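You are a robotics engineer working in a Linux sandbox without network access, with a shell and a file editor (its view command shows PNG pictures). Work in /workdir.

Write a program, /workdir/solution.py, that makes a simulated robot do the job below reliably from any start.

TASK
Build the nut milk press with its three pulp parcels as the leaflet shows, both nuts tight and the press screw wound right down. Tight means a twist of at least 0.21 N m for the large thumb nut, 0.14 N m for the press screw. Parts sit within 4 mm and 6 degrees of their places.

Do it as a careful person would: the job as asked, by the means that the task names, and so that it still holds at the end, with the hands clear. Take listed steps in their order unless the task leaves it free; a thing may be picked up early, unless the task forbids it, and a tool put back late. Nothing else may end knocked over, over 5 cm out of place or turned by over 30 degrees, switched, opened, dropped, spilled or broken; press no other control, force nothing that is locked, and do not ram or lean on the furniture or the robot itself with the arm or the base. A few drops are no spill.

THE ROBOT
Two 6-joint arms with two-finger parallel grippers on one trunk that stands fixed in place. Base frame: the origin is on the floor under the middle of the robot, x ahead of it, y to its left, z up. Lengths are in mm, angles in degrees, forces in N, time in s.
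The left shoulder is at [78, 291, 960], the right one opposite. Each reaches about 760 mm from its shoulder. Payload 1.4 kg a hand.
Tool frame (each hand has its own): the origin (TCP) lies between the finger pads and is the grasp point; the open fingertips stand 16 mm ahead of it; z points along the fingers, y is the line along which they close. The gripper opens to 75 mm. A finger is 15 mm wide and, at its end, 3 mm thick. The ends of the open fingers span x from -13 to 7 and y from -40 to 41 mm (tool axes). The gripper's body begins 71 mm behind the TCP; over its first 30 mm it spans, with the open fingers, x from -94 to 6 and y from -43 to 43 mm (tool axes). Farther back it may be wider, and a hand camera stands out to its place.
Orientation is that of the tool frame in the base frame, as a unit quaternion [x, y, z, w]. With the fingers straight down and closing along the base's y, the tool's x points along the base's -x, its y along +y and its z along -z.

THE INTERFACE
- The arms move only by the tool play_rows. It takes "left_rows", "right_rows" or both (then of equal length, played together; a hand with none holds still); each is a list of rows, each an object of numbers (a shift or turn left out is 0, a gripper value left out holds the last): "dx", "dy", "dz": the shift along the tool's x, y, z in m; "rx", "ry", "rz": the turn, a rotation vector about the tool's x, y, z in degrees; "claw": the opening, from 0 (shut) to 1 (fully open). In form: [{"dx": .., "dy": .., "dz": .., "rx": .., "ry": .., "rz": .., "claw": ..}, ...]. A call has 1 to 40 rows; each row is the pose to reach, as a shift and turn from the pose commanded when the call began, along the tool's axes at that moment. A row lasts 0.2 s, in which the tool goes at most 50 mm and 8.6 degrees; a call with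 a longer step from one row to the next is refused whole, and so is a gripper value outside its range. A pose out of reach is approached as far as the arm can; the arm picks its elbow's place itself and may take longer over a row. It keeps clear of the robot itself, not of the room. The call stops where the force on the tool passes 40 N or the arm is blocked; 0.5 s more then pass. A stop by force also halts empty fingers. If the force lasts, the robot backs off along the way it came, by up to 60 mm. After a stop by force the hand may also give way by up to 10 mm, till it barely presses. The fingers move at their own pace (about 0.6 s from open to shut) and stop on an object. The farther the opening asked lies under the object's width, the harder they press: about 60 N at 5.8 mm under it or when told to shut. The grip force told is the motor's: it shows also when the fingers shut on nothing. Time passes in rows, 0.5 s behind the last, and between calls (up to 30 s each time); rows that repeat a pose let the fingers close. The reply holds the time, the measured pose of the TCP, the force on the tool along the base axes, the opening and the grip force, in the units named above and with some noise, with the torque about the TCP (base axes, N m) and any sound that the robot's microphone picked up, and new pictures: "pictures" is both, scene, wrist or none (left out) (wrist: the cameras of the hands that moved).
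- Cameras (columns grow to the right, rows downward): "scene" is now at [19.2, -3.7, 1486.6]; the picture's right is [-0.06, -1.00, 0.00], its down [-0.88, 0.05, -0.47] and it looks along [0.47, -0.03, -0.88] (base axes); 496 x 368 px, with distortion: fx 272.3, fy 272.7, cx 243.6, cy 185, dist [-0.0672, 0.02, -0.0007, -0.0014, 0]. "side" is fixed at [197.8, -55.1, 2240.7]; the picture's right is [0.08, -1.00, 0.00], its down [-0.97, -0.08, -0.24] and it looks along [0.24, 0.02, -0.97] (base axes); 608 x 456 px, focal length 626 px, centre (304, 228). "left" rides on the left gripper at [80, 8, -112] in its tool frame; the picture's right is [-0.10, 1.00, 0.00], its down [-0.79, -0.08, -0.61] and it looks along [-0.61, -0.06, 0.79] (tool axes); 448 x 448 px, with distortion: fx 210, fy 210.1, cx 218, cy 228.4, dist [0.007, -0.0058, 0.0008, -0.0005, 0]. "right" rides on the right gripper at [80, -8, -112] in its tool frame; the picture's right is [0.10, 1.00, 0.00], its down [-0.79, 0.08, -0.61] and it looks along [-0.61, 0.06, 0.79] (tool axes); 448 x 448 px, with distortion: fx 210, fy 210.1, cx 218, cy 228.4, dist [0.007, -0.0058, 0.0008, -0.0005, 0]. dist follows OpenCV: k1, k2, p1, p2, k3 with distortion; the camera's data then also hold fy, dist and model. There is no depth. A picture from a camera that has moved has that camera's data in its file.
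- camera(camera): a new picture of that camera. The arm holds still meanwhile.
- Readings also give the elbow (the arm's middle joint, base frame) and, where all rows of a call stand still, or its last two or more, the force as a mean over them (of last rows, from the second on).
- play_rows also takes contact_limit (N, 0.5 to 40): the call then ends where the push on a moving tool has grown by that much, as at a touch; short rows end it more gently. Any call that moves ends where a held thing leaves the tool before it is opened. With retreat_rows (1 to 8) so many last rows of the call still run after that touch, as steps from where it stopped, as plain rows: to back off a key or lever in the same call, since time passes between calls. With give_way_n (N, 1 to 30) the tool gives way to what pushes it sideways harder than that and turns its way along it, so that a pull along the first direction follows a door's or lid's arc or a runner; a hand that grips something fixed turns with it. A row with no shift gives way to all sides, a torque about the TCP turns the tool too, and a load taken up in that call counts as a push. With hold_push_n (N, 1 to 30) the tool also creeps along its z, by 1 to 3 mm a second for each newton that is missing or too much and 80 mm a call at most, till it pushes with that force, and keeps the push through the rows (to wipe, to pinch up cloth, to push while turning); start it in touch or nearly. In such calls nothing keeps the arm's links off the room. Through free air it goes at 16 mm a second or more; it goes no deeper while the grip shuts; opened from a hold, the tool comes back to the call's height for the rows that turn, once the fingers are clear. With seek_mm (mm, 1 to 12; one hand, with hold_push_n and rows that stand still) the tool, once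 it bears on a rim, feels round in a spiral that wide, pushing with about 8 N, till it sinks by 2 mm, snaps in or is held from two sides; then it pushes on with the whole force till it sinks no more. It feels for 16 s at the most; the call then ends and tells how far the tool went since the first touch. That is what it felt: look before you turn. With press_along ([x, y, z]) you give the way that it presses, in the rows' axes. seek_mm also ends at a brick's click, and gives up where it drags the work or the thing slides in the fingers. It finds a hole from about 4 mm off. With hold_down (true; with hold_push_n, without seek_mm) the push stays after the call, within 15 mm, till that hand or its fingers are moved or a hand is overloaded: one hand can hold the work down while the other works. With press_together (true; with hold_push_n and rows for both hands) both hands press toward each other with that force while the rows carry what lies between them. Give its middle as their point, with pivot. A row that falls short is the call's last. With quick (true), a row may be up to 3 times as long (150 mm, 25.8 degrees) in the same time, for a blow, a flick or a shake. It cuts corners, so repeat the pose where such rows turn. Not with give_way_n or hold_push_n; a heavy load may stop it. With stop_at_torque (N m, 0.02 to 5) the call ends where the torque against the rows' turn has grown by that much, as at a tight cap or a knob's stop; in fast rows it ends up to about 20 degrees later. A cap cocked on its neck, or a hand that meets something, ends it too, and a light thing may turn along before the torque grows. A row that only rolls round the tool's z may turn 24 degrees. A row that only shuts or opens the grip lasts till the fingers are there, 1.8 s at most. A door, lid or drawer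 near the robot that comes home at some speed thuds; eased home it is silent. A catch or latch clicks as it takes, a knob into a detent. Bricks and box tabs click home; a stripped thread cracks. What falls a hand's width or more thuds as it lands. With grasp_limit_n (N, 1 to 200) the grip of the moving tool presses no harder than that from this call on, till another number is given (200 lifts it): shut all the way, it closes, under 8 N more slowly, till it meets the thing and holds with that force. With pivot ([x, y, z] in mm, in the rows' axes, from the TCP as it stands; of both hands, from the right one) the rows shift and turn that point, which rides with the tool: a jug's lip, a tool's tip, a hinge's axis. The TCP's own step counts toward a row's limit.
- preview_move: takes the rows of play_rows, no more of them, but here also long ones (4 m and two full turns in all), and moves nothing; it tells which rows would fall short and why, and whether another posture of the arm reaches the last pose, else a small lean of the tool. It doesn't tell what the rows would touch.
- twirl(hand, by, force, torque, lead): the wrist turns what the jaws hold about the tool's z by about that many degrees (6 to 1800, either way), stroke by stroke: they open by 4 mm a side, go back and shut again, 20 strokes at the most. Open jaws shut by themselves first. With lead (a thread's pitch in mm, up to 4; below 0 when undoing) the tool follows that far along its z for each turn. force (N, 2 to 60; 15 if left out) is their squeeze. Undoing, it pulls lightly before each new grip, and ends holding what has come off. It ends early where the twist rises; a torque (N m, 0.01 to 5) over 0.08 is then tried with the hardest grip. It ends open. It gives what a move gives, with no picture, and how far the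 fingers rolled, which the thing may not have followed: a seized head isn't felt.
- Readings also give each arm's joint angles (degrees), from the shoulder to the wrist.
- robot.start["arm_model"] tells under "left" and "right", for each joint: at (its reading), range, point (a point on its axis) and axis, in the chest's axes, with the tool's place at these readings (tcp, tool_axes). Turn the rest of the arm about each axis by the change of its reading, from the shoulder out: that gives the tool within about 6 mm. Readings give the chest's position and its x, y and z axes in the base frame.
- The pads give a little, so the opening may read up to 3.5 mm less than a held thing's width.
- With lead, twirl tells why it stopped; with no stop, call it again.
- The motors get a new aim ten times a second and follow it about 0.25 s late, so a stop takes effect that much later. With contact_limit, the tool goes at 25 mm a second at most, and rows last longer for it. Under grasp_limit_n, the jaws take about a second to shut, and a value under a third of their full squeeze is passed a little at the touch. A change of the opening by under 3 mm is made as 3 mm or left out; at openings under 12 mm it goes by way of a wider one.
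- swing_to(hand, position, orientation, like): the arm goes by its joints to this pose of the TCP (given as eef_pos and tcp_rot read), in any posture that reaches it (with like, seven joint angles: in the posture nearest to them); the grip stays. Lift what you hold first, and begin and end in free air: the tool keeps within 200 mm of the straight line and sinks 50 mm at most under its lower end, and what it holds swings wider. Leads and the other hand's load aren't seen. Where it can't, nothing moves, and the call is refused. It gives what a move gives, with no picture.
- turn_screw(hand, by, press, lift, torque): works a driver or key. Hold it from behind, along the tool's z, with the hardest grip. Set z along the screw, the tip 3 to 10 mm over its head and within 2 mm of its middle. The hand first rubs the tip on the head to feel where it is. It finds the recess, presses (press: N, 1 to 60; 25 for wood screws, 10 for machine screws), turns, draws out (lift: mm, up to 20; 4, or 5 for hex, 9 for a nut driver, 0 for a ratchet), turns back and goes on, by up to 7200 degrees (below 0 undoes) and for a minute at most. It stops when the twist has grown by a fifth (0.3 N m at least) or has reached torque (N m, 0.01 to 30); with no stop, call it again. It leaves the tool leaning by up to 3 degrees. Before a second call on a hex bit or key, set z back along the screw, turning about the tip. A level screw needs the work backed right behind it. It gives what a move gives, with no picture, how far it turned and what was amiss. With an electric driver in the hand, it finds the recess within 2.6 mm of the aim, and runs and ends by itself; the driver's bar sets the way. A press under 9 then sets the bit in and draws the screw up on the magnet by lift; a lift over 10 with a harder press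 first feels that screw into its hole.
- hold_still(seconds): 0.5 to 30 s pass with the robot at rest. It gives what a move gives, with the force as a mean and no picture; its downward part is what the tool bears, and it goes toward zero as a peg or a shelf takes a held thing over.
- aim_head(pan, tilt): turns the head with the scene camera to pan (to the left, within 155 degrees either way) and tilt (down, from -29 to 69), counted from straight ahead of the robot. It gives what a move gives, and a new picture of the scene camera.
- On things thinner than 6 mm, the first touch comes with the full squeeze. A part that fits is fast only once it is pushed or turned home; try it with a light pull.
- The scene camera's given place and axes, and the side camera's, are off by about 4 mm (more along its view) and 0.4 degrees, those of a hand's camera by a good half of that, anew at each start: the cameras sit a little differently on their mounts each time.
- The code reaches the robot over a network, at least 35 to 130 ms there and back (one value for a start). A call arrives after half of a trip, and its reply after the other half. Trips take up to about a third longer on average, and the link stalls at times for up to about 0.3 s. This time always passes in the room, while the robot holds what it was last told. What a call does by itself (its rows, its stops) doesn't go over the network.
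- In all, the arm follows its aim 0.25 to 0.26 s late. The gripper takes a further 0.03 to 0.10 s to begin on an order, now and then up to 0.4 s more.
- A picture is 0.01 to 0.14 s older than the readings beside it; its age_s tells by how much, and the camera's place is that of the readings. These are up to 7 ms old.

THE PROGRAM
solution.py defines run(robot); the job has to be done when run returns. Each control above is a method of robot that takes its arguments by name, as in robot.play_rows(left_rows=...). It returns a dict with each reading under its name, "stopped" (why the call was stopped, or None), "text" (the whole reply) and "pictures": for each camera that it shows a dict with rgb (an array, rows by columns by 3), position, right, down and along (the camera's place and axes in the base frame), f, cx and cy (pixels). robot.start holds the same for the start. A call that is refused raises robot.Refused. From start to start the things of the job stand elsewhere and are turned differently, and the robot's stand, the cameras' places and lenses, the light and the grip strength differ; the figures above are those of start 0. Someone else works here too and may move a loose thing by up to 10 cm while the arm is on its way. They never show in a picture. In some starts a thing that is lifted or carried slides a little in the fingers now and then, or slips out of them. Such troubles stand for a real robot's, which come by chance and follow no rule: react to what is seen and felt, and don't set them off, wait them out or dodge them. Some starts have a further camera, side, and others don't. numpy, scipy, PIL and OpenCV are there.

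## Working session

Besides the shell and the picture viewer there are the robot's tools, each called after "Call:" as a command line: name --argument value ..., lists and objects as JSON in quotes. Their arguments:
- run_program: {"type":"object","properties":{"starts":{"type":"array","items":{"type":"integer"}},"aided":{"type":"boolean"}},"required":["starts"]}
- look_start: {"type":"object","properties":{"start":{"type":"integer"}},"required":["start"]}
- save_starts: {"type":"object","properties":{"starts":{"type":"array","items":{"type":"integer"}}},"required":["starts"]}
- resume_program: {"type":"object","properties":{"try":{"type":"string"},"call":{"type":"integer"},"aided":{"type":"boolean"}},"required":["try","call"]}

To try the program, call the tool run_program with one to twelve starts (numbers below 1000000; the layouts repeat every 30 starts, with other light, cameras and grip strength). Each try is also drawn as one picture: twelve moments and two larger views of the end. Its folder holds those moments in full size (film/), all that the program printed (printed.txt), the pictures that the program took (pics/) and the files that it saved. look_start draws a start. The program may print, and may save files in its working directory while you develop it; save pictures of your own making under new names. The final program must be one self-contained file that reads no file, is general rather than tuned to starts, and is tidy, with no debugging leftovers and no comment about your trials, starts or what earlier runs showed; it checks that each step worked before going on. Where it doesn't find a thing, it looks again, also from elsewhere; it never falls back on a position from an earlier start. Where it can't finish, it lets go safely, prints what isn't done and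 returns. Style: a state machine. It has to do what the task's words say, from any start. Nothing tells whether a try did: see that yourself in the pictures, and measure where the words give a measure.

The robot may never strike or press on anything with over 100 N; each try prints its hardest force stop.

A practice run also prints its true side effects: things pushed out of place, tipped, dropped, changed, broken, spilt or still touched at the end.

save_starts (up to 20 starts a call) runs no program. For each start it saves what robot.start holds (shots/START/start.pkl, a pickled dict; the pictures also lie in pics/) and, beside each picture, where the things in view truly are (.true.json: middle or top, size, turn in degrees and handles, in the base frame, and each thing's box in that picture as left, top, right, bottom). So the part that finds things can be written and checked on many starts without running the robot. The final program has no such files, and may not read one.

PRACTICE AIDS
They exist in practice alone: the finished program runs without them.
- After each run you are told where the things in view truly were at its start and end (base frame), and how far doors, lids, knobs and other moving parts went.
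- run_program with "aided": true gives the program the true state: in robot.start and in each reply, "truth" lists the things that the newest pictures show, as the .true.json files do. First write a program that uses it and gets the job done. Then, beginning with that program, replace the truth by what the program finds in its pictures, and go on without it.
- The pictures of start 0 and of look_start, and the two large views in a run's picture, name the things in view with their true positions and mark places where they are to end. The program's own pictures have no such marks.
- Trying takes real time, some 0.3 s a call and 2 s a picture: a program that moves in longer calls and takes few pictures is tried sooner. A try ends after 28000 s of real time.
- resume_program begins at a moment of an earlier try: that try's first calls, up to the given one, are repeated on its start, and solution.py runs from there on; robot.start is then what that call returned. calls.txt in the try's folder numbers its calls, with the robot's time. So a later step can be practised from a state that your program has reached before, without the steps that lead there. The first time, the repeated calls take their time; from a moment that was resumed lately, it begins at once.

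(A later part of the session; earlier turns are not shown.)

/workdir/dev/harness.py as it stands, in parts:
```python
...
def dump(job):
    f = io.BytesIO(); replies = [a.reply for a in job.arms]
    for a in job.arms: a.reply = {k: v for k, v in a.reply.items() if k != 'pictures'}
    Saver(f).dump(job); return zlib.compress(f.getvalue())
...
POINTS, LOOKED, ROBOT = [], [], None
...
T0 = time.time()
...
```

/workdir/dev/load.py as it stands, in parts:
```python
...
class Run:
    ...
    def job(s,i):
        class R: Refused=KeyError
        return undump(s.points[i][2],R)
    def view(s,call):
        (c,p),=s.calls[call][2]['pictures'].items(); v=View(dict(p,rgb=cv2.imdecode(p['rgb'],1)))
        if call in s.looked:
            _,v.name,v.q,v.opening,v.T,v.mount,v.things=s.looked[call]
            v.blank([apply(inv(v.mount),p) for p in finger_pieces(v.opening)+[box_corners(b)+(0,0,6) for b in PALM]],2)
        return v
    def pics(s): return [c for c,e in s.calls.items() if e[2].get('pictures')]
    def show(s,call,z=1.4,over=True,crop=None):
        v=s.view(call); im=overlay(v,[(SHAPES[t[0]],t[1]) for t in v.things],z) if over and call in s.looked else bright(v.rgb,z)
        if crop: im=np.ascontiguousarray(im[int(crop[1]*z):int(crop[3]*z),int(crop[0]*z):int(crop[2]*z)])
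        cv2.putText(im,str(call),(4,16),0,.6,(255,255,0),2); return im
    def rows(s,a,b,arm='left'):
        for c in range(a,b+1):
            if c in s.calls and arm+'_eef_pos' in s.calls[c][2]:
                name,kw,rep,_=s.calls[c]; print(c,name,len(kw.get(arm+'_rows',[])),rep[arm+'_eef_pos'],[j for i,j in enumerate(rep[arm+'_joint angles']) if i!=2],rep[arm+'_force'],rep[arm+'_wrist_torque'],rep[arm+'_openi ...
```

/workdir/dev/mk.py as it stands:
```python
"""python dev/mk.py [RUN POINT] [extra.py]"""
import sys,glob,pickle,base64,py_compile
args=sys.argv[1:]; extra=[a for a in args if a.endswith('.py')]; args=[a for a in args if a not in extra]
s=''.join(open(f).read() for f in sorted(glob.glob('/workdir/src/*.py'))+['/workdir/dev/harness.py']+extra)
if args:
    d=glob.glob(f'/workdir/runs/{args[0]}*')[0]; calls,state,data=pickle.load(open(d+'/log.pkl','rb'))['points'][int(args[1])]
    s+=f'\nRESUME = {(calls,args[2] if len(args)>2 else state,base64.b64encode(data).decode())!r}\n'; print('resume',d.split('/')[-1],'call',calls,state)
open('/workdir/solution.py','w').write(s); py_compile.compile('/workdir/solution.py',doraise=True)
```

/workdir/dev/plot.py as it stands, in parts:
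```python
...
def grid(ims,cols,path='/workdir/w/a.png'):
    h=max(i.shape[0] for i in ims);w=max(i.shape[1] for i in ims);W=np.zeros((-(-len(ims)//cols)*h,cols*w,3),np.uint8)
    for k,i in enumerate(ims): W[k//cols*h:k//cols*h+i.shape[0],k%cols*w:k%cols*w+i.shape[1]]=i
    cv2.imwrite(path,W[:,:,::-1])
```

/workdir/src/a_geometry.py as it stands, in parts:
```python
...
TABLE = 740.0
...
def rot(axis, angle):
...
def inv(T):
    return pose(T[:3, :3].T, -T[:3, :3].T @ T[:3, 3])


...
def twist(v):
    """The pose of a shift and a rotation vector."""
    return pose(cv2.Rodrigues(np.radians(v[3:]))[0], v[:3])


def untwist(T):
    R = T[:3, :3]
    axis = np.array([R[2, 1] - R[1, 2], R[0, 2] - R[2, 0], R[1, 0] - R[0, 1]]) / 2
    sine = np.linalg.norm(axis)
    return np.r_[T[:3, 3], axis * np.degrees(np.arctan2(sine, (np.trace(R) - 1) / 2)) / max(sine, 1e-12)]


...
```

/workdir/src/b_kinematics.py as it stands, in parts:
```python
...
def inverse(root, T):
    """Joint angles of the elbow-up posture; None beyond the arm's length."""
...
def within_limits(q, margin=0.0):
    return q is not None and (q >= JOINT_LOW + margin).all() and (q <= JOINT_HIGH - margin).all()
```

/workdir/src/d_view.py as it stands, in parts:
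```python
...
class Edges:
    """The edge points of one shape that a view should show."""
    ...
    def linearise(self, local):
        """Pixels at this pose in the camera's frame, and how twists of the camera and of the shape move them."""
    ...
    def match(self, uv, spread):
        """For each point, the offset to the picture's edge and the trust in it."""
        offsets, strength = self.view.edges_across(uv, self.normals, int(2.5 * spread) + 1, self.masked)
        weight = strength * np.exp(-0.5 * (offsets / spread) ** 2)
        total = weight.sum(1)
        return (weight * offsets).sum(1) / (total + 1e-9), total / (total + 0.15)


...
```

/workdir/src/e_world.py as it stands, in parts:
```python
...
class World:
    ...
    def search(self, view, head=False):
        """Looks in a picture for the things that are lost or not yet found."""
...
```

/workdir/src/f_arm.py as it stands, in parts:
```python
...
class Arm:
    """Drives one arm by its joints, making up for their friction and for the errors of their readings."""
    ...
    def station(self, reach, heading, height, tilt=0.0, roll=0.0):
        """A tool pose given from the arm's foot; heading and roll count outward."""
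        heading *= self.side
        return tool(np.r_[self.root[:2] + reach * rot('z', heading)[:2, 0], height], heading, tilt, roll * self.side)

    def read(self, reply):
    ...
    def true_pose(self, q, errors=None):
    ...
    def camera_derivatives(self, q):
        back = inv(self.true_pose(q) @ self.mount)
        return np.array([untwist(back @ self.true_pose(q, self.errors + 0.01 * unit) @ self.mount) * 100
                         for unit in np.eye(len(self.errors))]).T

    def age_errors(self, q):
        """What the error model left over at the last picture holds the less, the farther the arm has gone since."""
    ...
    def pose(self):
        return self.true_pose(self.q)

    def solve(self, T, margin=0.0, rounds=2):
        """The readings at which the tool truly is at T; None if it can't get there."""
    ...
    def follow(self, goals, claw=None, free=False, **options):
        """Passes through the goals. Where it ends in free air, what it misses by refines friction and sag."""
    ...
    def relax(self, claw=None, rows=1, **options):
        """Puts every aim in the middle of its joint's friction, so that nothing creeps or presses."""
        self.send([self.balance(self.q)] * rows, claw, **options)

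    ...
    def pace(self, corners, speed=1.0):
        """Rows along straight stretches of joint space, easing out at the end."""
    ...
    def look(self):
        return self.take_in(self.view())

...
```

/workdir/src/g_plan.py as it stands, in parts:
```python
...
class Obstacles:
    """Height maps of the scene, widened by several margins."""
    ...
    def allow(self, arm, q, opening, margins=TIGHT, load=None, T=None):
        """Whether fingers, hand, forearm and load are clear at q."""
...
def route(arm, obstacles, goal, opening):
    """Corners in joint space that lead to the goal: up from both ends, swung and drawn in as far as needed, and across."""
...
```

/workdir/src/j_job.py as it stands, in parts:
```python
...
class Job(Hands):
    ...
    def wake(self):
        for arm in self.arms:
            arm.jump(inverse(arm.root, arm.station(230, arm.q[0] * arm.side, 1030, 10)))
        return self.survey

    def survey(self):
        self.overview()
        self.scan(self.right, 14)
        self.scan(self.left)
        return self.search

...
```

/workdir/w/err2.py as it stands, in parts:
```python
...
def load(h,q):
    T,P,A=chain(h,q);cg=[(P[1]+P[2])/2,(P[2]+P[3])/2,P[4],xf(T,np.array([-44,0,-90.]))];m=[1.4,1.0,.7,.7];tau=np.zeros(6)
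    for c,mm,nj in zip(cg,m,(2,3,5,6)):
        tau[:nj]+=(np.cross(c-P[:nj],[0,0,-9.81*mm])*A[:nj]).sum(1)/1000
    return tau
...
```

Call:
run_program --starts '[2,39,46,33]'

```text
start 2: the program ran to its end; ended at 277 s after 164 calls; force stops 0; side effects: none; picture: runs/015_start2/film.png
truly, at the start (base frame, mm): press base middle [437.0, 300.0, 846.0], turned -99.0 degrees; catch cup middle [256.0, 125.0, 758.0], turned 0.0 degrees; brass sieve middle [227.0, 7.0, 752.0], turned -123.0 degrees; drip pan middle [538.0, 78.0, 748.0], turned -90.0 degrees; short drain rack middle [706.0, 18.0, 745.0], turned 17.0 degrees; pulp parcel middle [362.0, 115.0, 748.0], turned 13.0 degrees; long press rack middle [381.0, 622.0, 744.0], turned 93.0 degrees; pulp parcel middle [385.0, 32.0, 748.0], turned 2.0 degrees; long press rack middle [463.0, 566.0, 744.0], turned -89.0 degrees; pulp parcel middle [326.0, -162.0, 748.0], turned -92.0 degrees; pressing board middle [566.0, 580.0, 748.0], turned 86.0 degrees; red thrust block middle [192.0, 518.0, 748.0], turned -39.0 degrees; green cross bar middle [281.0, 640.0, 747.0], turned 95.0 degrees; steel collar middle [455.0, -86.0, 744.0], turned 77.0 degrees; steel collar middle [394.0, -63.0, 744.0], turned 132.0 degrees; large thumb nut middle [299.0, -14.0, 747.0], turned -95.0 degrees
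truly, at the end (base frame, mm): press base middle [437.0, 300.0, 846.0], turned -99.0 degrees; catch cup middle [256.0, 125.0, 758.0], turned 0.0 degrees; brass sieve middle [227.0, 7.0, 752.0], turned -123.0 degrees; drip pan middle [538.0, 78.0, 748.0], turned -90.0 degrees; short drain rack middle [706.0, 18.0, 745.0], turned 17.0 degrees; pulp parcel middle [454.0, -1.0, 748.0], turned -47.0 degrees; long press rack middle [381.0, 622.0, 744.0], turned 93.0 degrees; pulp parcel middle [263.0, 429.0, 748.0], turned -1.0 degrees; long press rack middle [463.0, 566.0, 744.0], turned -89.0 degrees; pulp parcel middle [326.0, -162.0, 748.0], turned -92.0 degrees; pressing board middle [566.0, 580.0, 748.0], turned 86.0 degrees; red thrust block middle [192.0, 518.0, 748.0], turned -39.0 degrees; green cross bar middle [281.0, 640.0, 747.0], turned 95.0 degrees; steel collar middle [455.0, -86.0, 744.0], turned 77.0 degrees; steel collar middle [394.0, -63.0, 744.0], turned 132.0 degrees; large thumb nut middle [287.0, -53.0, 747.0], turned -93.0 degrees
.00
   confirm parcel 0.79 False (np.float64(0.0), np.float64(2.699869328381916e-06))
     trim [1.6 1.4] 1.36
   at grasp [ 0.5  0.7 -1.   0.1  0.3  0.1]
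   closed 49.60 7.70
   lifted 0.76 [ 2.4  0.5 -3.1  1.4 -2.5  1.4] z 34.37
Trouble: out of the left arm's reach
[5] recover step 0 call 66 t 114 real 116
   shift parcel left 61.70 tilt 8 0 0 [370.1 121. ] 14.46 [382. 112.] -15.00
   put [-0.5  0.8 -3.   0.  -0.1  0.1]
[6] search step 0 call 83 t 143 real 156
   missing []
[7] place_base step 0 call 83 t 143 real 156
   base [443.4 305.3] -98.11 380 [435.8 408.6]
   plan 0111111 [345.7 157.1] -126.56 ['parcel', 'cup']
   shift parcel left 44.47 tilt 8 0 0 [380.8 112.7] -16.16 [466. -14.] -30.00
   confirm parcel 0.79 False (np.float64(0.0), np.float64(0.0))
     trim [1.7 1.6 1.6 1.6] 1.54
   at grasp [ 0.8 -0.4 -1.2  0.   0.2  0.1]
   closed 50.50 3.60
   lifted 0.74 [ 2.1  0.2 -2.2  1.  -2.   0.8] z 34.75
Trouble: out of the left arm's reach
[8] recover step 0 call 97 t 169 real 184
   shift parcel left 61.38 tilt 8 0 0 [380.3 113. ] -15.67 [382. 112.] -15.00
   put [-1.2  0.2 -3.8  0.1 -0.1  0. ]
[9] search step 0 call 114 t 196 real 225
   missing []
[10] place_base step 0 call 114 t 196 real 225
   base [443.7 305.4] -98.11 380 [436.1 408.8]
   plan 01111111 [340.9 143.2] -125.52 ['parcel', 'cup']
   shift parcel left 43.18 tilt 8 0 0 [380.3 111.9] -15.86 [466.   0.] -45.00
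   confirm parcel 0.78 False (np.float64(0.0), np.float64(1.7075472925031877e-06))
     trim [2.6 2.6 2.6 2.5] 2.52
   at grasp [ 2.   0.1 -1.5 -0.   0.5  0. ]
   closed 49.90 5.60
   lifted 0.69 [ 3.1  0.2 -2.8  1.  -1.4  0.6] z 33.10
   put [-0.7 -0.7 -3.5  0.1 -0.  -0.2]
[11] place_base step 0 call 139 t 237 real 261
   base [444.1 305.1] -98.15 388 [436.5 409.2]
   plan 01111111 [340.9 143.2] -125.52 ['cup', 'nut']
   shift nut right 2.20 tilt 0 0 0 [308.5 -12.2] -0.00 [298. -42.] 45.00
   confirm nut 0.63 False (np.float64(10.650484018652033), np.float64(0.01931598952540339))
     trim [1.1] 1.14
   at grasp [-0.7 -0.5 -0.7 -0.2 -0.1  0.1]
   closed 28.40 30.80
   lifted 0.85 [ 0.1  0.4  0.6  0.1 -0.2 -0. ] z 35.40
   put [-0.7 -0.3 -1.4  0.   0.3 -0.1]
[12] place_base step 0 call 162 t 273 real 295
   base [444.2 304.9] -98.20 388 [436.6 409.2]
   plan 01111111 [340.9 143.2] -125.52 ['cup']
   shift cup right 26.58 tilt 0 0 0 [264.5 127.2] 0.01 [ 228. -154.] 45.00
   confirm cup 0.45 True (np.float64(0.0), np.float64(3.818191820832846e-06))
Trouble: the cup has been moved

start 39: the program ran to its end; ended at 274 s after 131 calls; force stops 0; side effects: press rack1 is still touched; picture: runs/015_start39/film.png
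truly, at the start (base frame, mm): press base middle [510.0, 203.0, 846.0], turned -92.0 degrees; catch cup middle [356.0, 170.0, 758.0], turned -90.0 degrees; brass sieve middle [361.0, -253.0, 752.0], turned 117.0 degrees; drip pan middle [659.0, -44.0, 748.0], turned -69.0 degrees; short drain rack middle [671.0, -201.0, 745.0], turned 173.0 degrees; pulp parcel middle [401.0, 21.0, 748.0], turned 11.0 degrees; long press rack middle [277.0, 257.0, 744.0], turned 95.0 degrees; pulp parcel middle [413.0, -88.0, 748.0], turned 10.0 degrees; long press rack middle [513.0, 465.0, 744.0], turned -90.0 degrees; pulp parcel middle [493.0, -202.0, 748.0], turned -89.0 degrees; pressing board middle [598.0, 460.0, 748.0], turned -90.0 degrees; red thrust block middle [341.0, 104.0, 748.0], turned -10.0 degrees; green cross bar middle [372.0, 561.0, 747.0], turned 134.0 degrees; steel collar middle [427.0, -174.0, 744.0], turned 143.0 degrees; steel collar middle [381.0, -178.0, 744.0], turned -88.0 degrees; large thumb nut middle [312.0, -25.0, 747.0], turned -22.0 degrees
truly, at the end (base frame, mm): press base middle [509.0, 204.0, 846.0], turned -92.0 degrees; catch cup middle [356.0, 170.0, 758.0], turned -90.0 degrees; brass sieve middle [361.0, -253.0, 752.0], turned 117.0 degrees; drip pan middle [659.0, -44.0, 748.0], turned -69.0 degrees; short drain rack middle [671.0, -201.0, 745.0], turned 173.0 degrees; pulp parcel middle [401.0, 21.0, 748.0], turned 11.0 degrees; long press rack middle [277.0, 257.0, 744.0], turned 95.0 degrees; pulp parcel middle [413.0, -88.0, 748.0], turned 10.0 degrees; long press rack middle [571.0, 451.0, 767.0], turned -93.0 degrees; pulp parcel middle [493.0, -202.0, 748.0], turned -89.0 degrees; pressing board middle [383.0, 670.0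, 748.0], turned -41.0 degrees; red thrust block middle [341.0, 104.0, 748.0], turned -10.0 degrees; green cross bar middle [264.0, -155.0, 747.0], turned 90.0 degrees; steel collar middle [427.0, -174.0, 744.0], turned 143.0 degrees; steel collar middle [381.0, -178.0, 744.0], turned -88.0 degrees; large thumb nut middle [312.0, -25.0, 747.0], turned -22.0 degrees
ep 0 call 30 t 57 real 61
   base [514.2 207.2] -91.95 350 [485.5 515.5]
   plan 111111100000 [330.4 413. ] -67.56 ['rack', 'board', 'bar', 'rack']
   shift board left 123.74 tilt 30 0 0 [601.9 465.7] 90.11 [382. 672.] -30.00
   confirm board 0.78 False (np.float64(0.0), np.float64(2.9575586669421963e-06))
     trim [5.2 3.7 3.5 3.6] 5.38
   at grasp [-4.9  1.2 -1.9 -0.2 -0.6 -0. ]
   closed 45.60 57.20
   lifted 0.48 [-0.4  0.9  1.3 -0.3 -0.8  0.3] z 33.45
   put [ 0.7 -0.8 -0.1 -0.1  0.1 -0.1]
[4] place_base step 0 call 55 t 97 real 104
   base [514.3 207.4] -91.95 346 [485.6 515.5]
   plan 111111100000 [330.4 413. ] -67.56 ['rack', 'bar', 'rack']
   shift rack left 187.35 tilt 45 0 0 [515.9 470.1] 90.06 [536. 770.] 45.00
   confirm rack 0.76 False (np.float64(0.0), np.float64(4.829673078902934e-06))
     trim [ 9.6 10.1 10.1 10. ] 9.98
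   at grasp [-6.2 -6.6 -4.1  1.2 -0.9 -1.2]
   closed 0.00 42.30
Trouble: the jaws missed the rack
[5] recover step 0 call 68 t 124 real 136
[6] search step 0 call 76 t 136 real 151
   missing []
[7] place_base step 0 call 76 t 136 real 151
   base [514.4 207.4] -91.96 350 [485.7 515.5]
   plan 1111111100000 [332.8 412.5] -71.92 ['rack', 'bar', 'rack']
   shift rack left 207.14 tilt 22 -85 0 [580.3 455.4] 88.23 [522. 770.] 45.00
   confirm rack 0.46 True (np.float64(0.0), np.float64(6.613302226726415e-06))
Trouble: the rack has been moved
[8] recover step 0 call 78 t 158 real 179
[9] search step 0 call 94 t 185 real 202
   missing []
[10] place_base step 0 call 94 t 185 real 202
   base [514.5 207.5] -91.96 350 [485.8 515.6]
   plan 00000000001111 [330.8 409.5] -73.33 ['rack', 'bar', 'rack']
   shift bar left 68.44 tilt 8 0 0 [374.9 565.7] 134.93 [ 270. -154.] -90.00
   confirm bar 0.84 False (np.float64(0.0), np.float64(2.9575586669421963e-06))
     trim [2.4 1.7 1.4] 1.44
   at grasp [ 1.4 -0.3  0.3 -0.  -0.  -0.2]
   closed 33.80 56.60
   lifted 0.81 [ 0.1 -0.  -0.2  0.5 -0.2 -0. ] z 30.78
   put [-0.  -0.8  0.5  0.  -0.  -0.2]
[11] place_base step 0 call 117 t 244 real 272
   base [514.4 207.3] -91.98 348 [485.7 515.6]
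   plan 00000000001111 [330.8 409.5] -73.33 ['rack', 'rack']
   shift rack left 205.61 tilt 22 -85 0 [579.8 455.4] 88.00 [522. 770.] 45.00
   confirm rack 0.84 False (np.float64(0.0), np.float64(5.915117333884395e-06))
     trim [2.  2.  2.  1.7] 1.66
   at grasp [-0.7 -0.8 -1.3  0.1  0.1  0. ]
   closed 55.20 56.90
   lifted 0.82 [ 1.1 -1.1  0.5  0.3 -0.1 -0.5] z 23.58
Trouble: no way for the left arm

start 46: the program ran to its end; ended at 110 s after 48 calls; force stops 0; side effects: none; picture: runs/015_start46/film.png
truly, at the start (base frame, mm): press base middle [502.0, 147.0, 846.0], turned -81.0 degrees; catch cup middle [225.0, 426.0, 758.0], turned 33.0 degrees; brass sieve middle [239.0, 100.0, 752.0], turned 106.0 degrees; drip pan middle [540.0, -84.0, 748.0], turned 5.0 degrees; short drain rack middle [664.0, -196.0, 745.0], turned 86.0 degrees; pulp parcel middle [314.0, -22.0, 748.0], turned 26.0 degrees; long press rack middle [382.0, 410.0, 744.0], turned -92.0 degrees; pulp parcel middle [391.0, -167.0, 748.0], turned 0.0 degrees; long press rack middle [487.0, 445.0, 744.0], turned 102.0 degrees; pulp parcel middle [332.0, -296.0, 748.0], turned -10.0 degrees; pressing board middle [599.0, 514.0, 748.0], turned -98.0 degrees; red thrust block middle [233.0, 221.0, 748.0], turned -31.0 degrees; green cross bar middle [298.0, 429.0, 747.0], turned -90.0 degrees; steel collar middle [335.0, 99.0, 744.0], turned -69.0 degrees; steel collar middle [234.0, -208.0, 744.0], turned -158.0 degrees; large thumb nut middle [261.0, -108.0, 747.0], turned -108.0 degrees
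truly, at the end (base frame, mm): press base middle [502.0, 147.0, 846.0], turned -81.0 degrees; catch cup middle [225.0, 426.0, 758.0], turned 33.0 degrees; brass sieve middle [239.0, 100.0, 752.0], turned 106.0 degrees; drip pan middle [540.0, -84.0, 748.0], turned 5.0 degrees; short drain rack middle [664.0, -196.0, 745.0], turned 86.0 degrees; pulp parcel middle [314.0, -22.0, 748.0], turned 26.0 degrees; long press rack middle [382.0, 410.0, 744.0], turned -92.0 degrees; pulp parcel middle [391.0, -167.0, 748.0], turned 0.0 degrees; long press rack middle [487.0, 445.0, 744.0], turned 102.0 degrees; pulp parcel middle [332.0, -296.0, 748.0], turned -10.0 degrees; pressing board middle [599.0, 514.0, 748.0], turned -98.0 degrees; red thrust block middle [233.0, 221.0, 748.0], turned -31.0 degrees; green cross bar middle [298.0, 429.0, 747.0], turned -90.0 degrees; steel collar middle [335.0, 99.0, 744.0], turned -69.0 degrees; steel collar middle [234.0, -208.0, 744.0], turned -158.0 degrees; large thumb nut middle [261.0, -108.0, 747.0], turned -108.0 degrees
[0] wake step 0 call 0 t 0 real 0
[1] survey step 0 call 2 t 2 real 1
[2] search step 0 call 30 t 58 real 58
   missing ['holder']
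[3] place_base step 0 call 30 t 58 real 58
   base [500.6 150.4] -81.55 368 [456.7 539.6]
   plan 11111111111 [353.4 395.3] -75.68 ['rack', 'rack', 'bar', 'cup']
   shift rack left 43.02 tilt 0 0 0 [486.8 447.3] 101.71 [228. 630.] 90.00
   confirm rack 0.51 True (np.float64(0.0), np.float64(1.7075472925031877e-06))
Trouble: the rack has been moved
[4] recover step 0 call 32 t 67 real 68
[5] search step 0 call 38 t 76 real 78
   missing []
[6] place_base step 0 call 38 t 76 real 79
   base [500.7 150.2] -81.59 362 [456.9 539.7]
   plan 11111111111 [344.5 396.4] -77.20 ['rack', 'rack', 'bar', 'cup']
   shift rack left 44.44 tilt 0 0 0 [485.6 448.8] 101.56 [228. 644.] 90.00
   confirm rack 0.55 True (np.float64(0.0), np.float64(1.7075472925031877e-06))
Trouble: the rack has been moved
[7] recover step 0 call 40 t 88 real 90
[8] search step 0 call 46 t 98 real 101
   missing []
[9] place_base step 0 call 46 t 98 real 101
   base [500.7 150.1] -81.59 362 [457.  539.7]
   plan 111111111111 [345.7 381.4] -82.40 ['rack', 'rack', 'bar', 'cup']
   shift rack left 43.21 tilt 0 0 0 [485.4 448.8] 101.46 [228. 630.] 90.00
   confirm rack 0.53 True (np.float64(0.0), np.float64(1.7075472925031877e-06))
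Trouble: the rack has been moved

start 33: the program ran to its end; ended at 553 s after 313 calls; force stops 0; side effects: none; picture: runs/015_start33/film.png
truly, at the start (base frame, mm): press base middle [581.0, 43.0, 846.0], turned -92.0 degrees; catch cup middle [394.0, 10.0, 758.0], turned 37.0 degrees; brass sieve middle [359.0, -137.0, 752.0], turned 86.0 degrees; drip pan middle [638.0, -172.0, 748.0], turned -90.0 degrees; short drain rack middle [432.0, -381.0, 745.0], turned 9.0 degrees; pulp parcel middle [475.0, -132.0, 748.0], turned -6.0 degrees; long press rack middle [474.0, 328.0, 744.0], turned -88.0 degrees; pulp parcel middle [501.0, -211.0, 748.0], turned -1.0 degrees; long press rack middle [561.0, 323.0, 744.0], turned 91.0 degrees; pulp parcel middle [511.0, -295.0, 748.0], turned 1.0 degrees; pressing board middle [661.0, 310.0, 748.0], turned -87.0 degrees; red thrust block middle [337.0, 260.0, 748.0], turned 13.0 degrees; green cross bar middle [398.0, 325.0, 747.0], turned -90.0 degrees; steel collar middle [678.0, -295.0, 744.0], turned -18.0 degrees; steel collar middle [767.0, -211.0, 744.0], turned -88.0 degrees; large thumb nut middle [391.0, -238.0, 747.0], turned -85.0 degrees
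truly, at the end (base frame, mm): press base middle [388.0, 314.0, 846.0], turned -96.0 degrees; catch cup middle [328.0, 321.0, 772.0], turned 77.0 degrees; brass sieve middle [376.0, 63.0, 757.0], turned 109.0 degrees; drip pan middle [638.0, -172.0, 748.0], turned -90.0 degrees; short drain rack middle [432.0, -381.0, 745.0], turned 9.0 degrees; pulp parcel middle [475.0, -132.0, 748.0], turned -6.0 degrees; long press rack middle [648.0, 518.0, 744.0], turned -150.0 degrees; pulp parcel middle [501.0, -211.0, 748.0], turned -1.0 degrees; long press rack middle [424.0, 628.0, 744.0], turned 0.0 degrees; pulp parcel middle [511.0, -295.0, 748.0], turned 1.0 degrees; pressing board middle [426.0, 545.0, 748.0], turned 0.0 degrees; red thrust block middle [396.0, -71.0, 748.0], turned -92.0 degrees; green cross bar middle [327.0, 68.0, 747.0], turned 90.0 degrees; steel collar middle [678.0, -295.0, 744.0], turned -18.0 degrees; steel collar middle [767.0, -211.0, 744.0], turned -88.0 degrees; large thumb nut middle [391.0, -238.0, 747.0], turned -85.0 degrees
over step 0 call 229 t 389 real 399
[13] search step 0 call 235 t 401 real 411
   missing []
[14] place_base step 0 call 235 t 401 real 411
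   base [386.4 314.7] -97.25 388 [381.9 352.4]
[15] fetch step 0 call 235 t 401 real 412
   fetch cup best 3.80 plan 4.00
   take tilt 8 0 0 [392.9   9.1] -45.00
   confirm cup 0.61 True (np.float64(0.0), np.float64(0.0))
Trouble: the cup has been moved
[16] recover step 0 call 237 t 412 real 418
[17] search step 0 call 243 t 423 real 428
   missing []
[18] place_base step 0 call 243 t 423 real 428
   base [386.5 314.7] -97.26 388 [381.9 352.4]
[19] fetch step 0 call 243 t 423 real 428
   fetch cup best 3.81 plan 4.01
   take tilt 8 0 0 [392.6   9. ] -45.00
   confirm cup 0.62 True (np.float64(0.0), np.float64(2.091309789151873e-06))
     trim [2.1 3.6 2.4 2.8] 3.02
   at grasp [ 1.8  0.8  2.3  0.   0.3 -0.1]
   closed 52.80 16.50
   lifted 0.57 [ 0.5 -0.3  0.9 -0.3 -0.4  0. ] z 35.09
[20] fit step 0 call 257 t 450 real 445
   hover 0.66 0.73 [-1.9  2.2  8.6  0.1  0.3  0.4]
     align [5.5 1.  0.6 0.3]
   hover 0.69 0.71 [ 3.4 -0.1  8.4 -0.6 -0.9  0.2]
     align [0.7 0.8 0. ]
   lowered [-2.2 -0.   1.9 -0.7  0.9  0.2] lip 4 proud 2.46
   down [-1.9  0.8  0.9 -0.2  0.6  0.6]
   seen 0.33 [-1.7  0.8  2.2 -0.3  0.6  0.7]
   left 0.79 [-0.1 -0.4  1.6  0.1 -0.6 90.6]
[21] fetch step 1 call 280 t 479 real 473
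   fetch sieve best 0.13 plan 5.41
   take tilt 0 0 0 [ 357.8 -138.2] -165.00
   confirm sieve 0.70 True (np.float64(0.0), np.float64(4.9783130603797145e-06))
     trim [2.5 2.1 1.7 1.6] 4.68
   at grasp [ 0.2 -2.2  4.1  0.4 -0.1  0. ]
   closed 55.10 16.80
   lifted 0.78 [-0.2 -0.1  0.6  0.4 -0.9 -0. ] z 31.61
[22] fit step 1 call 294 t 501 real 487
Trouble: the left arm was stopped: stopped in row 6 (left hand): the held thing left the tool; the commanded pose is now the measured one
[23] recover step 1 call 295 t 505 real 490
[24] search step 1 call 303 t 521 real 502
   missing []
[25] fetch step 1 call 303 t 521 real 502
   fetch sieve best 0.14 plan 2.21
   take tilt 0 0 0 [375.2  59.1] 30.58
   confirm sieve 0.61 True (np.float64(0.0), np.float64(0.0))
Trouble: the sieve has been moved
[26] recover step 1 call 305 t 532 real 508
[27] search step 1 call 311 t 543 real 517
   missing []
[28] fetch step 1 call 311 t 543 real 517
   fetch sieve best 0.13 plan 1.73
   take tilt 0 0 0 [372.6  58.8] 15.58
   confirm sieve 0.60 True (np.float64(0.0), np.float64(1.7075472925031877e-06))
Trouble: the sieve has been moved
```

```bash
cd /workdir; cat > w/t.py <<'E'
exec(open('/workdir/dev/load.py').read())
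a,b,c,d=[Run('015_start%d'%s) for s in (2,46,33,39)]
print(d.pics())
grid([a.show(164,1.4),b.show(32,1.4),c.show(237,1.4),c.show(305,1.4),d.show(57,1.4),d.show(78,1.4)],3)
d.rows(56,68)
E
python w/t.py; head -64 runs/015_start33/printed.txt | cut -c1-170 | grep -v -E "trim|grasp|closed"
```

```text
[5, 7, 9, 11, 13, 15, 17, 20, 22, 24, 26, 28, 30, 32, 44, 47, 55, 57, 76, 78, 94, 96, 106, 109, 117, 119, 131]
56 play_rows 10 [518.3, 458.1, 792.9] [-9.3, 52.6, 75.2, 46.1, 132.9, 81.5] [-9.3, 0.6, 1.3] [-0.05, -0.05, -0.08] 71.6 0.0 
58 play_rows 5 [517.6, 458.6, 761.9] [-9.3, 56.1, 76.4, 41.5, 133.4, 81.4] [-0.3, -0.4, 3.6] [-0.08, 0.07, 0.01] 71.6 0.0 
59 play_rows 5 [524.6, 460.1, 756.8] [-9.2, 56.9, 76.4, 39.0, 133.7, 81.3] [-3.0, 0.0, 5.3] [0.03, 0.0, 0.02] 71.6 0.0 
60 play_rows 2 [524.3, 461.5, 757.4] [-9.4, 56.8, 76.4, 38.9, 133.8, 81.4] [0.5, 0.1, 2.0] [-0.03, -0.04, -0.06] 71.6 0.1 
61 play_rows 4 [524.2, 462.4, 757.3] [-9.5, 56.8, 76.4, 39.0, 133.8, 81.5] [-0.3, -0.6, 1.5] [-0.04, -0.08, -0.03] 71.6 0.1 
62 play_rows 4 [524.0, 462.1, 757.4] [-9.4, 56.8, 76.5, 38.9, 133.9, 81.5] [0.9, 0.2, 2.3] [-0.02, -0.06, -0.05] 71.6 0.3 
63 play_rows 4 [523.8, 462.7, 757.4] [-9.5, 56.8, 76.5, 38.9, 133.9, 81.4] [0.5, -0.6, 1.7] [-0.07, -0.07, -0.02] 71.6 0.2 
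64 play_rows 1 [524.6, 462.0, 757.6] [-9.4, 56.8, 76.4, 38.9, 133.9, 81.5] [-1.6, 0.1, 1.1] [-0.05, 0.01, -0.03] 71.6 0.0 
65 play_rows 1 [524.4, 462.8, 757.8] [-9.4, 56.8, 76.4, 38.9, 134.1, 81.5] [0.7, 0.0, 0.6] [0.01, 0.06, -0.01] 0.0 42.6 
66 play_rows 1 [524.4, 462.8, 757.8] [-9.4, 56.8, 76.4, 38.9, 134.1, 81.5] [1.1, 0.2, -0.9] [0.07, 0.04, 0.03] 0.0 42.3 
67 play_rows 1 [524.2, 463.1, 757.8] [-9.5, 56.8, 76.4, 38.9, 134.1, 81.5] [1.3, 0.2, -0.3] [0.03, 0.05, -0.01] 72.2 0.1 
68 play_rows 1 [524.3, 463.1, 757.9] [-9.5, 56.8, 76.4, 38.9, 134.1, 81.5] [1.1, -1.2, -0.2] [0.05, 0.03, -0.01] 72.2 0.1 
[0] wake step 0 call 0 t 0 real 0
[1] survey step 0 call 2 t 2 real 1
[2] search step 0 call 30 t 59 real 55
   missing []
[3] place_base step 0 call 30 t 59 real 55
   base [580.1  41.5] -92.22 390 [575.3 650.7]
   plan 0000000011111 [388.6 352.9] -80.22 ['board', 'rack', 'rack', 'bar', 'block']
   shift board left 96.50 tilt 30 0 0 [660.4 307. ] 93.15 [424. 546.] 0.00
   confirm board 0.77 False (np.float64(0.0), np.float64(1.2074182697257333e-06))
   lifted 0.76 [ 0.  -0.2  0.5  0.  -0.6 -0.5] z 28.26
   put [-0.5  1.3 -0.4  0.2  0.2  0.2]
[4] place_base step 0 call 55 t 96 real 93
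   base [579.9  41.3] -92.32 388 [575.3 650.5]
   plan 0000000011111 [388.6 352.9] -80.22 ['rack', 'rack', 'bar', 'block']
   shift rack left 77.13 tilt 0 0 0 [560.5 321.6] 91.00 [424. 630.] 0.00
   confirm rack 0.80 False (np.float64(0.0), np.float64(0.0))
   lifted 0.73 [ 0.5 -0.3  0.5  1.3  0.2 -0. ] z 34.23
   put [-2.1 -1.2 -1.1 -0.   0.6 -0.2]
[5] place_base step 0 call 80 t 140 real 150
   base [580.   41.5] -92.41 388 [575.5 650.4]
   plan 0000000011111 [388.6 352.9] -80.22 ['rack', 'bar', 'block']
   shift rack left 173.29 tilt 30 -10 0 [474.  327.4] 91.88 [648. 518.] 30.00
   confirm rack 0.79 False (np.float64(0.0), np.float64(2.091309789151873e-06))
   lifted 0.76 [ 0.  -0.1 -1.  -0.1  0.1  0. ] z 37.96
   put [ 0.6  1.2 -1.8 -0.  -0.1  0.2]
[6] place_base step 0 call 101 t 176 real 191
   base [579.9  41.8] -92.36 388 [575.3 650.2]
   plan 0000000011111 [388.6 352.9] -80.22 ['bar', 'block']
   shift bar left 32.49 tilt 0 0 0 [398.1 324.9] 89.87 [326.  70.] -90.00
   confirm bar 0.82 False (np.float64(0.0), np.float64(4.353408482428142e-06))
   lifted 0.79 [ 0.1 -0.   0.3  0.4 -0.7  0.1] z 37.90
   put [ 1.9  0.4  0.3 -0.2 -0.3  0.2]
[7] place_base step 0 call 124 t 212 real 228
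   base [580.9  41.6] -92.30 386 [576.2 651.2]
   plan 0000000011111 [388.6 352.9] -80.22 ['block']
   shift block left 30.37 tilt 0 0 0 [337.1 259.3] 0.00 [396. -70.] -120.00
   confirm block 0.84 False (np.float64(0.0), np.float64(1.2074182697257333e-06))
   lifted 0.83 [ 0.9 -0.6 -1.3 -0.2 -0.7  0. ] z 36.28
   put [ 3.5 -0.3 -3.4  0.1 -0.2 -0.1]
[8] place_base step 0 call 145 t 246 real 261
   base [581.   41.4] -92.36 390 [576.4 651.3]
   plan 0000000011111 [388.6 352.9] -80.22 []
   post 0 85 65 0.70 13.70
     tug 10.00 (-22+34j) (30+7j) up 3.64 slip (-6+2j) 0.73 [0.6 1.7 1.7] [571.6  60. ] -85.60
     tug 11.34 40j (18+2j) up 3.63 slip (-6+2j) 0.72 [-0.3 -1.2 -0.5] [569.9  78.4] -85.31
     tug 13.92 40j (38-2j) up 3.55 slip (-7+1j) 0.69 [1.5 2.6 2.1] [575.9 115.5] -83.08
     tug 14.18 (-20+35j) (37+1j) up 2.28 slip (-7+1j) 0.70 [0.2 0.1 0.2] [564.4 145.6] -78.59
     tug 14.59 40j (34-2j) up 3.79 slip (-7+0j) 0.68 [1.4 1.  0.5] [566.4 179.8] -78.52
     tug 15.29 (-35+20j) (38+3j) up 1.37 slip (-7+0j) 0.69 [1.3 2.4 1.3] [546.6 195.9] -69.98
```

View /workdir/w/a.png

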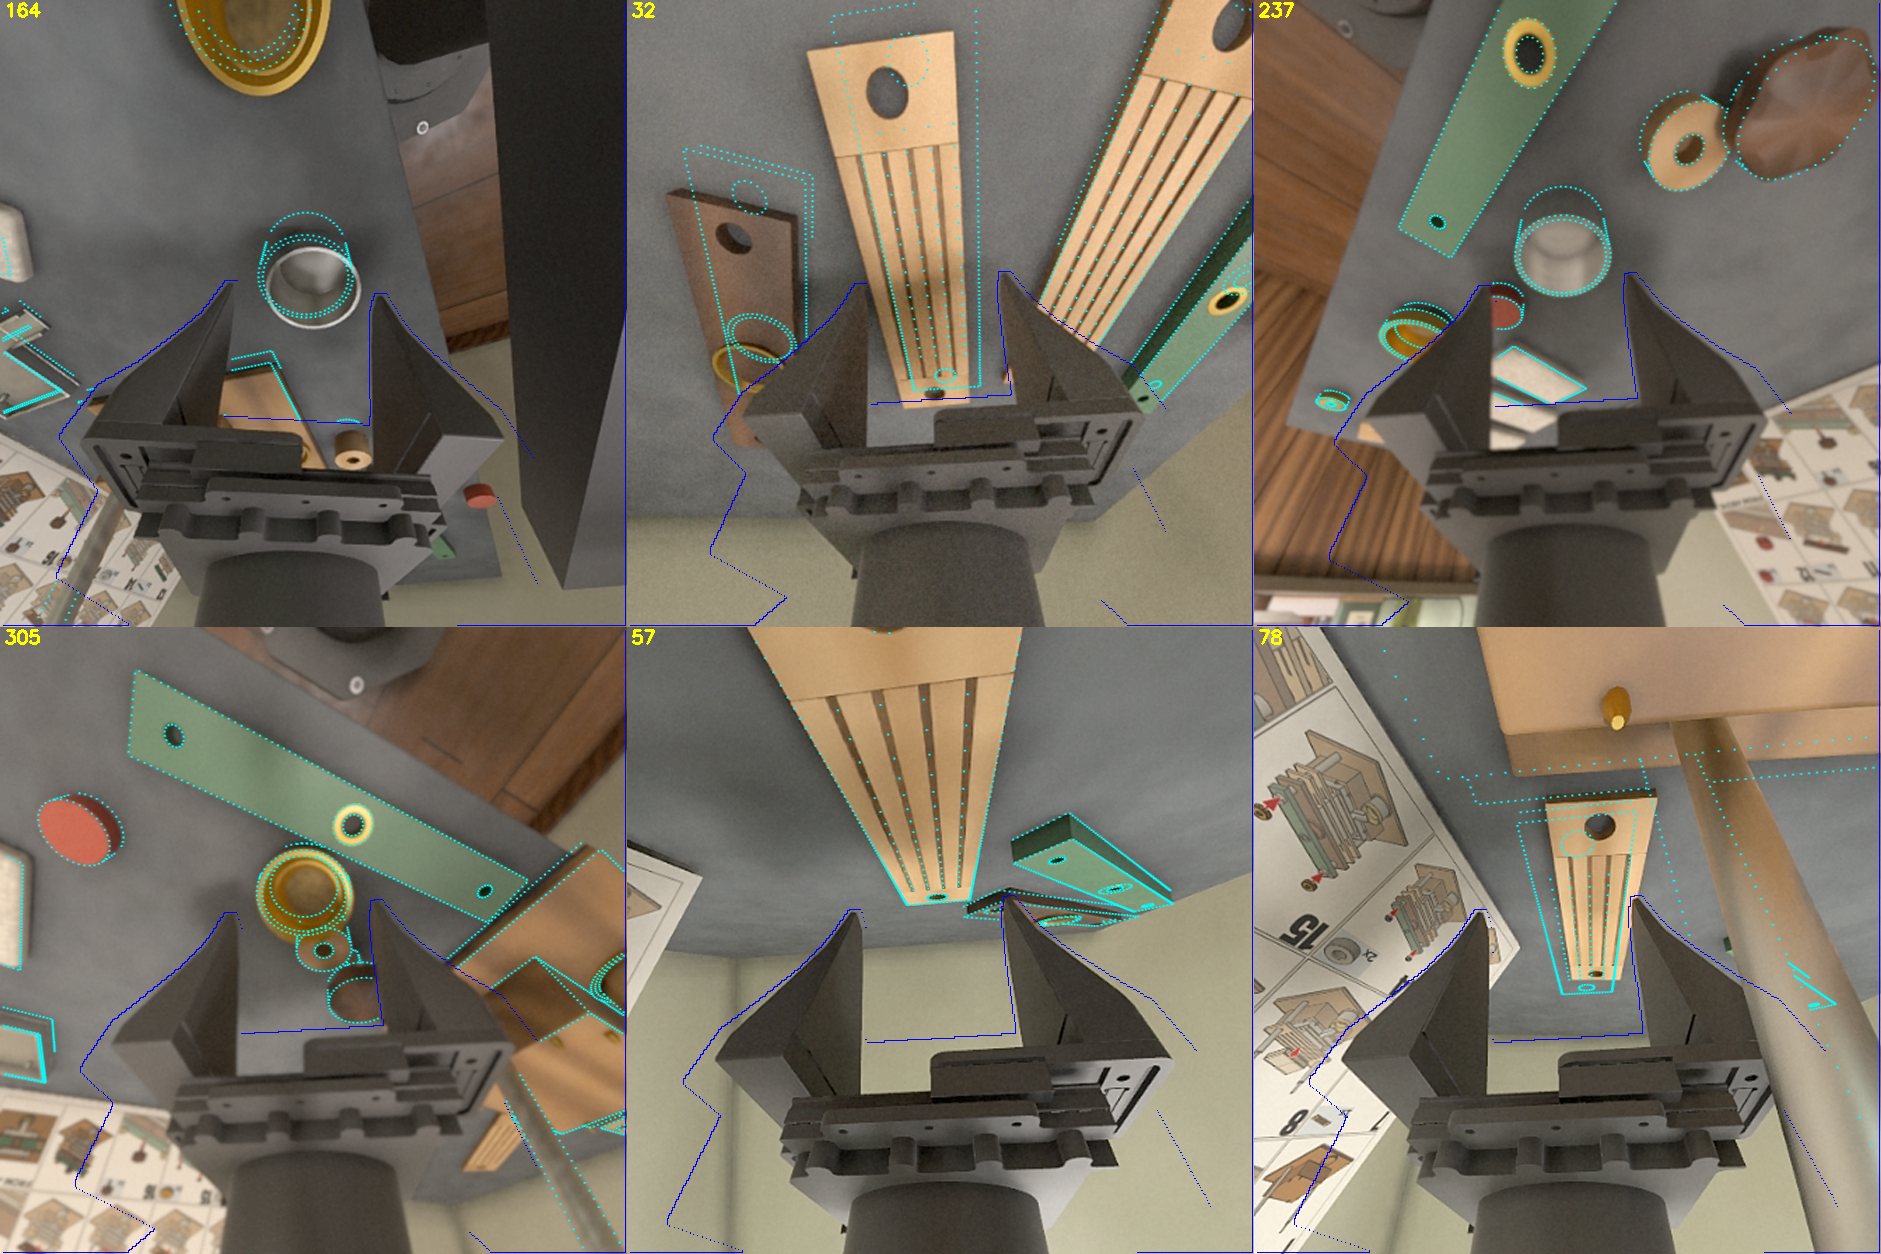

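```bash
cd /workdir; cat > w/t.py <<'E'
exec(open('/workdir/dev/load.py').read())
from scipy.optimize import minimize
rng=np.random.default_rng(0)
def fitcam(view,items,T0,cov):
    best=(0,T0)
    L=np.linalg.cholesky(cov)
    for k in range(60):
        view.T=T0@twist(L@rng.normal(size=6)*(k>0))
        for spread in (8,6,4,3,2,1.5,1,0.8):
            if spread in(8,2): es=[(Edges(view,sh,T,items),T) for sh,T in items]; es=[(e,T) for e,T in es if len(e)>20 and e.scale>0.5]
            H=np.linalg.inv(cov*9); g=np.zeros(6); tr=[]
            for e,T in es:
                uv,m,_=e.linearise(inv(view.T)@T); o,t=e.match(uv,spread); H+=m.T@(m*t[:,None]); g+=m.T@(t*o); tr+=list(t)
            view.T=view.T@twist(np.linalg.solve(H,g))
        if np.mean(tr)>best[0]: best=(np.mean(tr),view.T)
    return best
for name,pt,call in (('015_start46',3,32),('015_start2',12,164),('015_start39',7,78)):
    r=Run(name); J=r.job(pt); v=r.view(call); arm=getattr(J,v.name)
    arm.age_errors(v.q); D=arm.camera_derivatives(v.q); C=D@J.world.cov[arm.slots,arm.slots]@D.T; T0=arm.true_pose(v.q)@arm.mount
    print(name,v.name,'q',v.q,'sigma',np.sqrt(np.diag(C))); print(' got',untwist(inv(T0)@v.T))
    s,T=fitcam(v,[(t.shape,t.T) for t in J.world.known],T0,C*4+np.diag([4,4,4,.5,.5,.5]))
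    d=untwist(inv(T0)@T); print(' true',s,d,'maha',np.sqrt(d@np.linalg.solve(C,d)))
    print(' errors',arm.errors); print(' sig',np.sqrt(np.diag(J.world.cov[arm.slots,arm.slots])))
    print(' in tool',untwist(arm.mount@twist(d)@inv(arm.mount)))
E
python w/t.py
```

```text
015_start46 left q [ 22.16  52.18  75.14  56.15  -0.17 -77.31] sigma [1.88 1.89 1.53 0.47 0.39 0.36]
 got [ 1.38 -4.14  2.69 -0.24 -0.66 -0.09]
 true 0.5891043269936995 [ 2.53 -0.63  4.86 -0.69 -1.05 -0.38] maha 4.681687165736324
 errors [-6.06  4.53 -0.01 -0.13  0.02  0.18  1.08 -0.23 -0.01 -1.26  0.32 -1.16 -0.   -0.2  -0.01  0.36  0.04 -0.   -1.62 -3.22  0.07 -0.08  0.04  0.31  0.04 -0.04  0.04  0.    0.02 -0.01]
 sig [1.14 1.17 2.31 0.13 0.23 0.37 0.41 0.6  0.75 0.59 0.3  0.41 0.01 0.04 0.13 0.27 0.8  0.3  0.83 0.76 0.98 0.28 0.28 0.38 0.8  0.8  0.8  0.25 0.25 0.25]
 in tool [-3.82 -0.47  3.2   1.12 -0.58  0.34]
015_start2 right q [66.23 60.68 50.12 66.24 -0.84  8.2 ] sigma [1.43 1.43 1.36 0.33 0.3  0.29]
 got [-2.46 -0.59  1.46  0.09 -0.17 -0.13]
 true 0.7443332606234305 [ -3.84 -10.76   5.08  -0.36  -1.18  -0.99] maha 11.01774045075811
 errors [12.94  2.37  2.77  0.02  0.18 -0.06 -0.43  0.14 -0.65  2.07  0.51 -2.27  0.    0.06 -0.11  0.53 -0.25  0.   -0.86 -0.44 -0.16 -0.02  0.58 -0.1  -0.01 -0.39 -0.15 -0.    0.07 -0.03]
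 sig [1.41 1.43 1.88 0.24 0.24 0.37 0.42 0.65 0.62 0.52 0.38 0.44 0.01 0.05 0.12 0.33 0.8  0.3  0.9  0.89 0.96 0.33 0.3  0.39 0.8  0.8  0.8  0.25 0.25 0.25]
 in tool [ 4.03 -7.14 10.03  1.5  -0.51 -0.06]
015_start39 left q [  4.5   75.02  26.09  78.16  20.74 -87.71] sigma [1.32 1.26 1.18 0.31 0.3  0.29]
 got [-0.57  0.45  0.76  0.04 -0.09 -0.  ]
 true 0.60693035005843 [-11.7   -2.56  -2.86  -3.03  -0.55   0.28] maha 15.43377796031908
 errors [-8.32 -2.18 -0.82 -0.34 -0.78 -0.01  0.01 -0.7   0.12 -2.96  1.62  4.41 -0.    0.08  0.02  0.38  0.66 -0.    0.22  0.31 -0.64  0.07 -0.08  0.24  0.04  0.01 -0.03  0.01  0.   -0.  ]
 sig [0.82 1.02 1.52 0.09 0.17 0.37 0.39 0.43 0.59 0.33 0.2  0.39 0.01 0.03 0.12 0.21 0.61 0.3  0.64 0.61 0.83 0.18 0.19 0.38 0.8  0.8  0.79 0.25 0.25 0.25]
 in tool [ -0.53 -13.06  -4.86   0.56  -2.99   0.56]
```

```bash
cd /workdir; cat > dev/t_walk.py <<'E'

Arm.PRIOR = np.array([8, 8, 3, 0.4, 0.4, 0.7, 1, 1.5, 1.5, 2.5, 2.5, 2.5, 0.01, 0.12, 0.15, 0.8, 0.8, 0.3, 1.5, 1.5, 1.5, 0.6, 0.6, 0.6, 2, 2, 2, 0.7, 0.7, 0.7])
def main(job, state):
    job.wake(); job.survey(); job.search()
    arm = job.left; rng = np.random.default_rng(int(abs(job.robot.start['left_eef_pos'][0]) * 10)); obst = Obstacles(job.world)
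    def ok(q):
        if not within_limits(q, 4): return False
        T = arm.true_pose(q); C = T @ arm.mount
        if not obst.allow(arm, q, 75, ((25, 25), (25, 25), (55, 55))) or T[2, 3] > 980 or C[2, 2] > -0.55: return False
        hit = C[:3, 3] + C[:3, 2] * (TABLE - C[2, 3]) / C[2, 2]
        return sum(np.linalg.norm(t.T[:2, 3] - hit[:2]) < 230 for t in job.world.known) >= 3
    goal = None
    for n in range(75):
        for _ in range(3000):
            if goal is None or np.abs(goal - arm.q).max() < 5:
                goal = inverse(arm.root, arm.station(rng.uniform(200, 560), rng.uniform(-75, 45), rng.uniform(800, 960), rng.uniform(-30, 45), 0) @ pose(rot('x', rng.uniform(-30, 30)) @ rot('z', rng.uniform(-115, 115)), 0))
                if not ok(goal): goal = None; continue
            q = arm.q + (goal - arm.q) * min(1, 35 / np.abs(goal - arm.q).max()) + rng.normal(size=6) * 4
            if ok(q):
                try: corners = route(arm, obst, q, 75); break
                except Trouble: pass
            if rng.random() < 0.1: goal = None
        arm.follow(arm.pace(corners), 75, free=True)
        if n % 2: arm.relax()
        arm.look()
    POINTS.append((0, 'end', dump(job)))
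    print(arm.errors)
E
python dev/mk.py dev/t_walk.py
```

```text
(no output)
```

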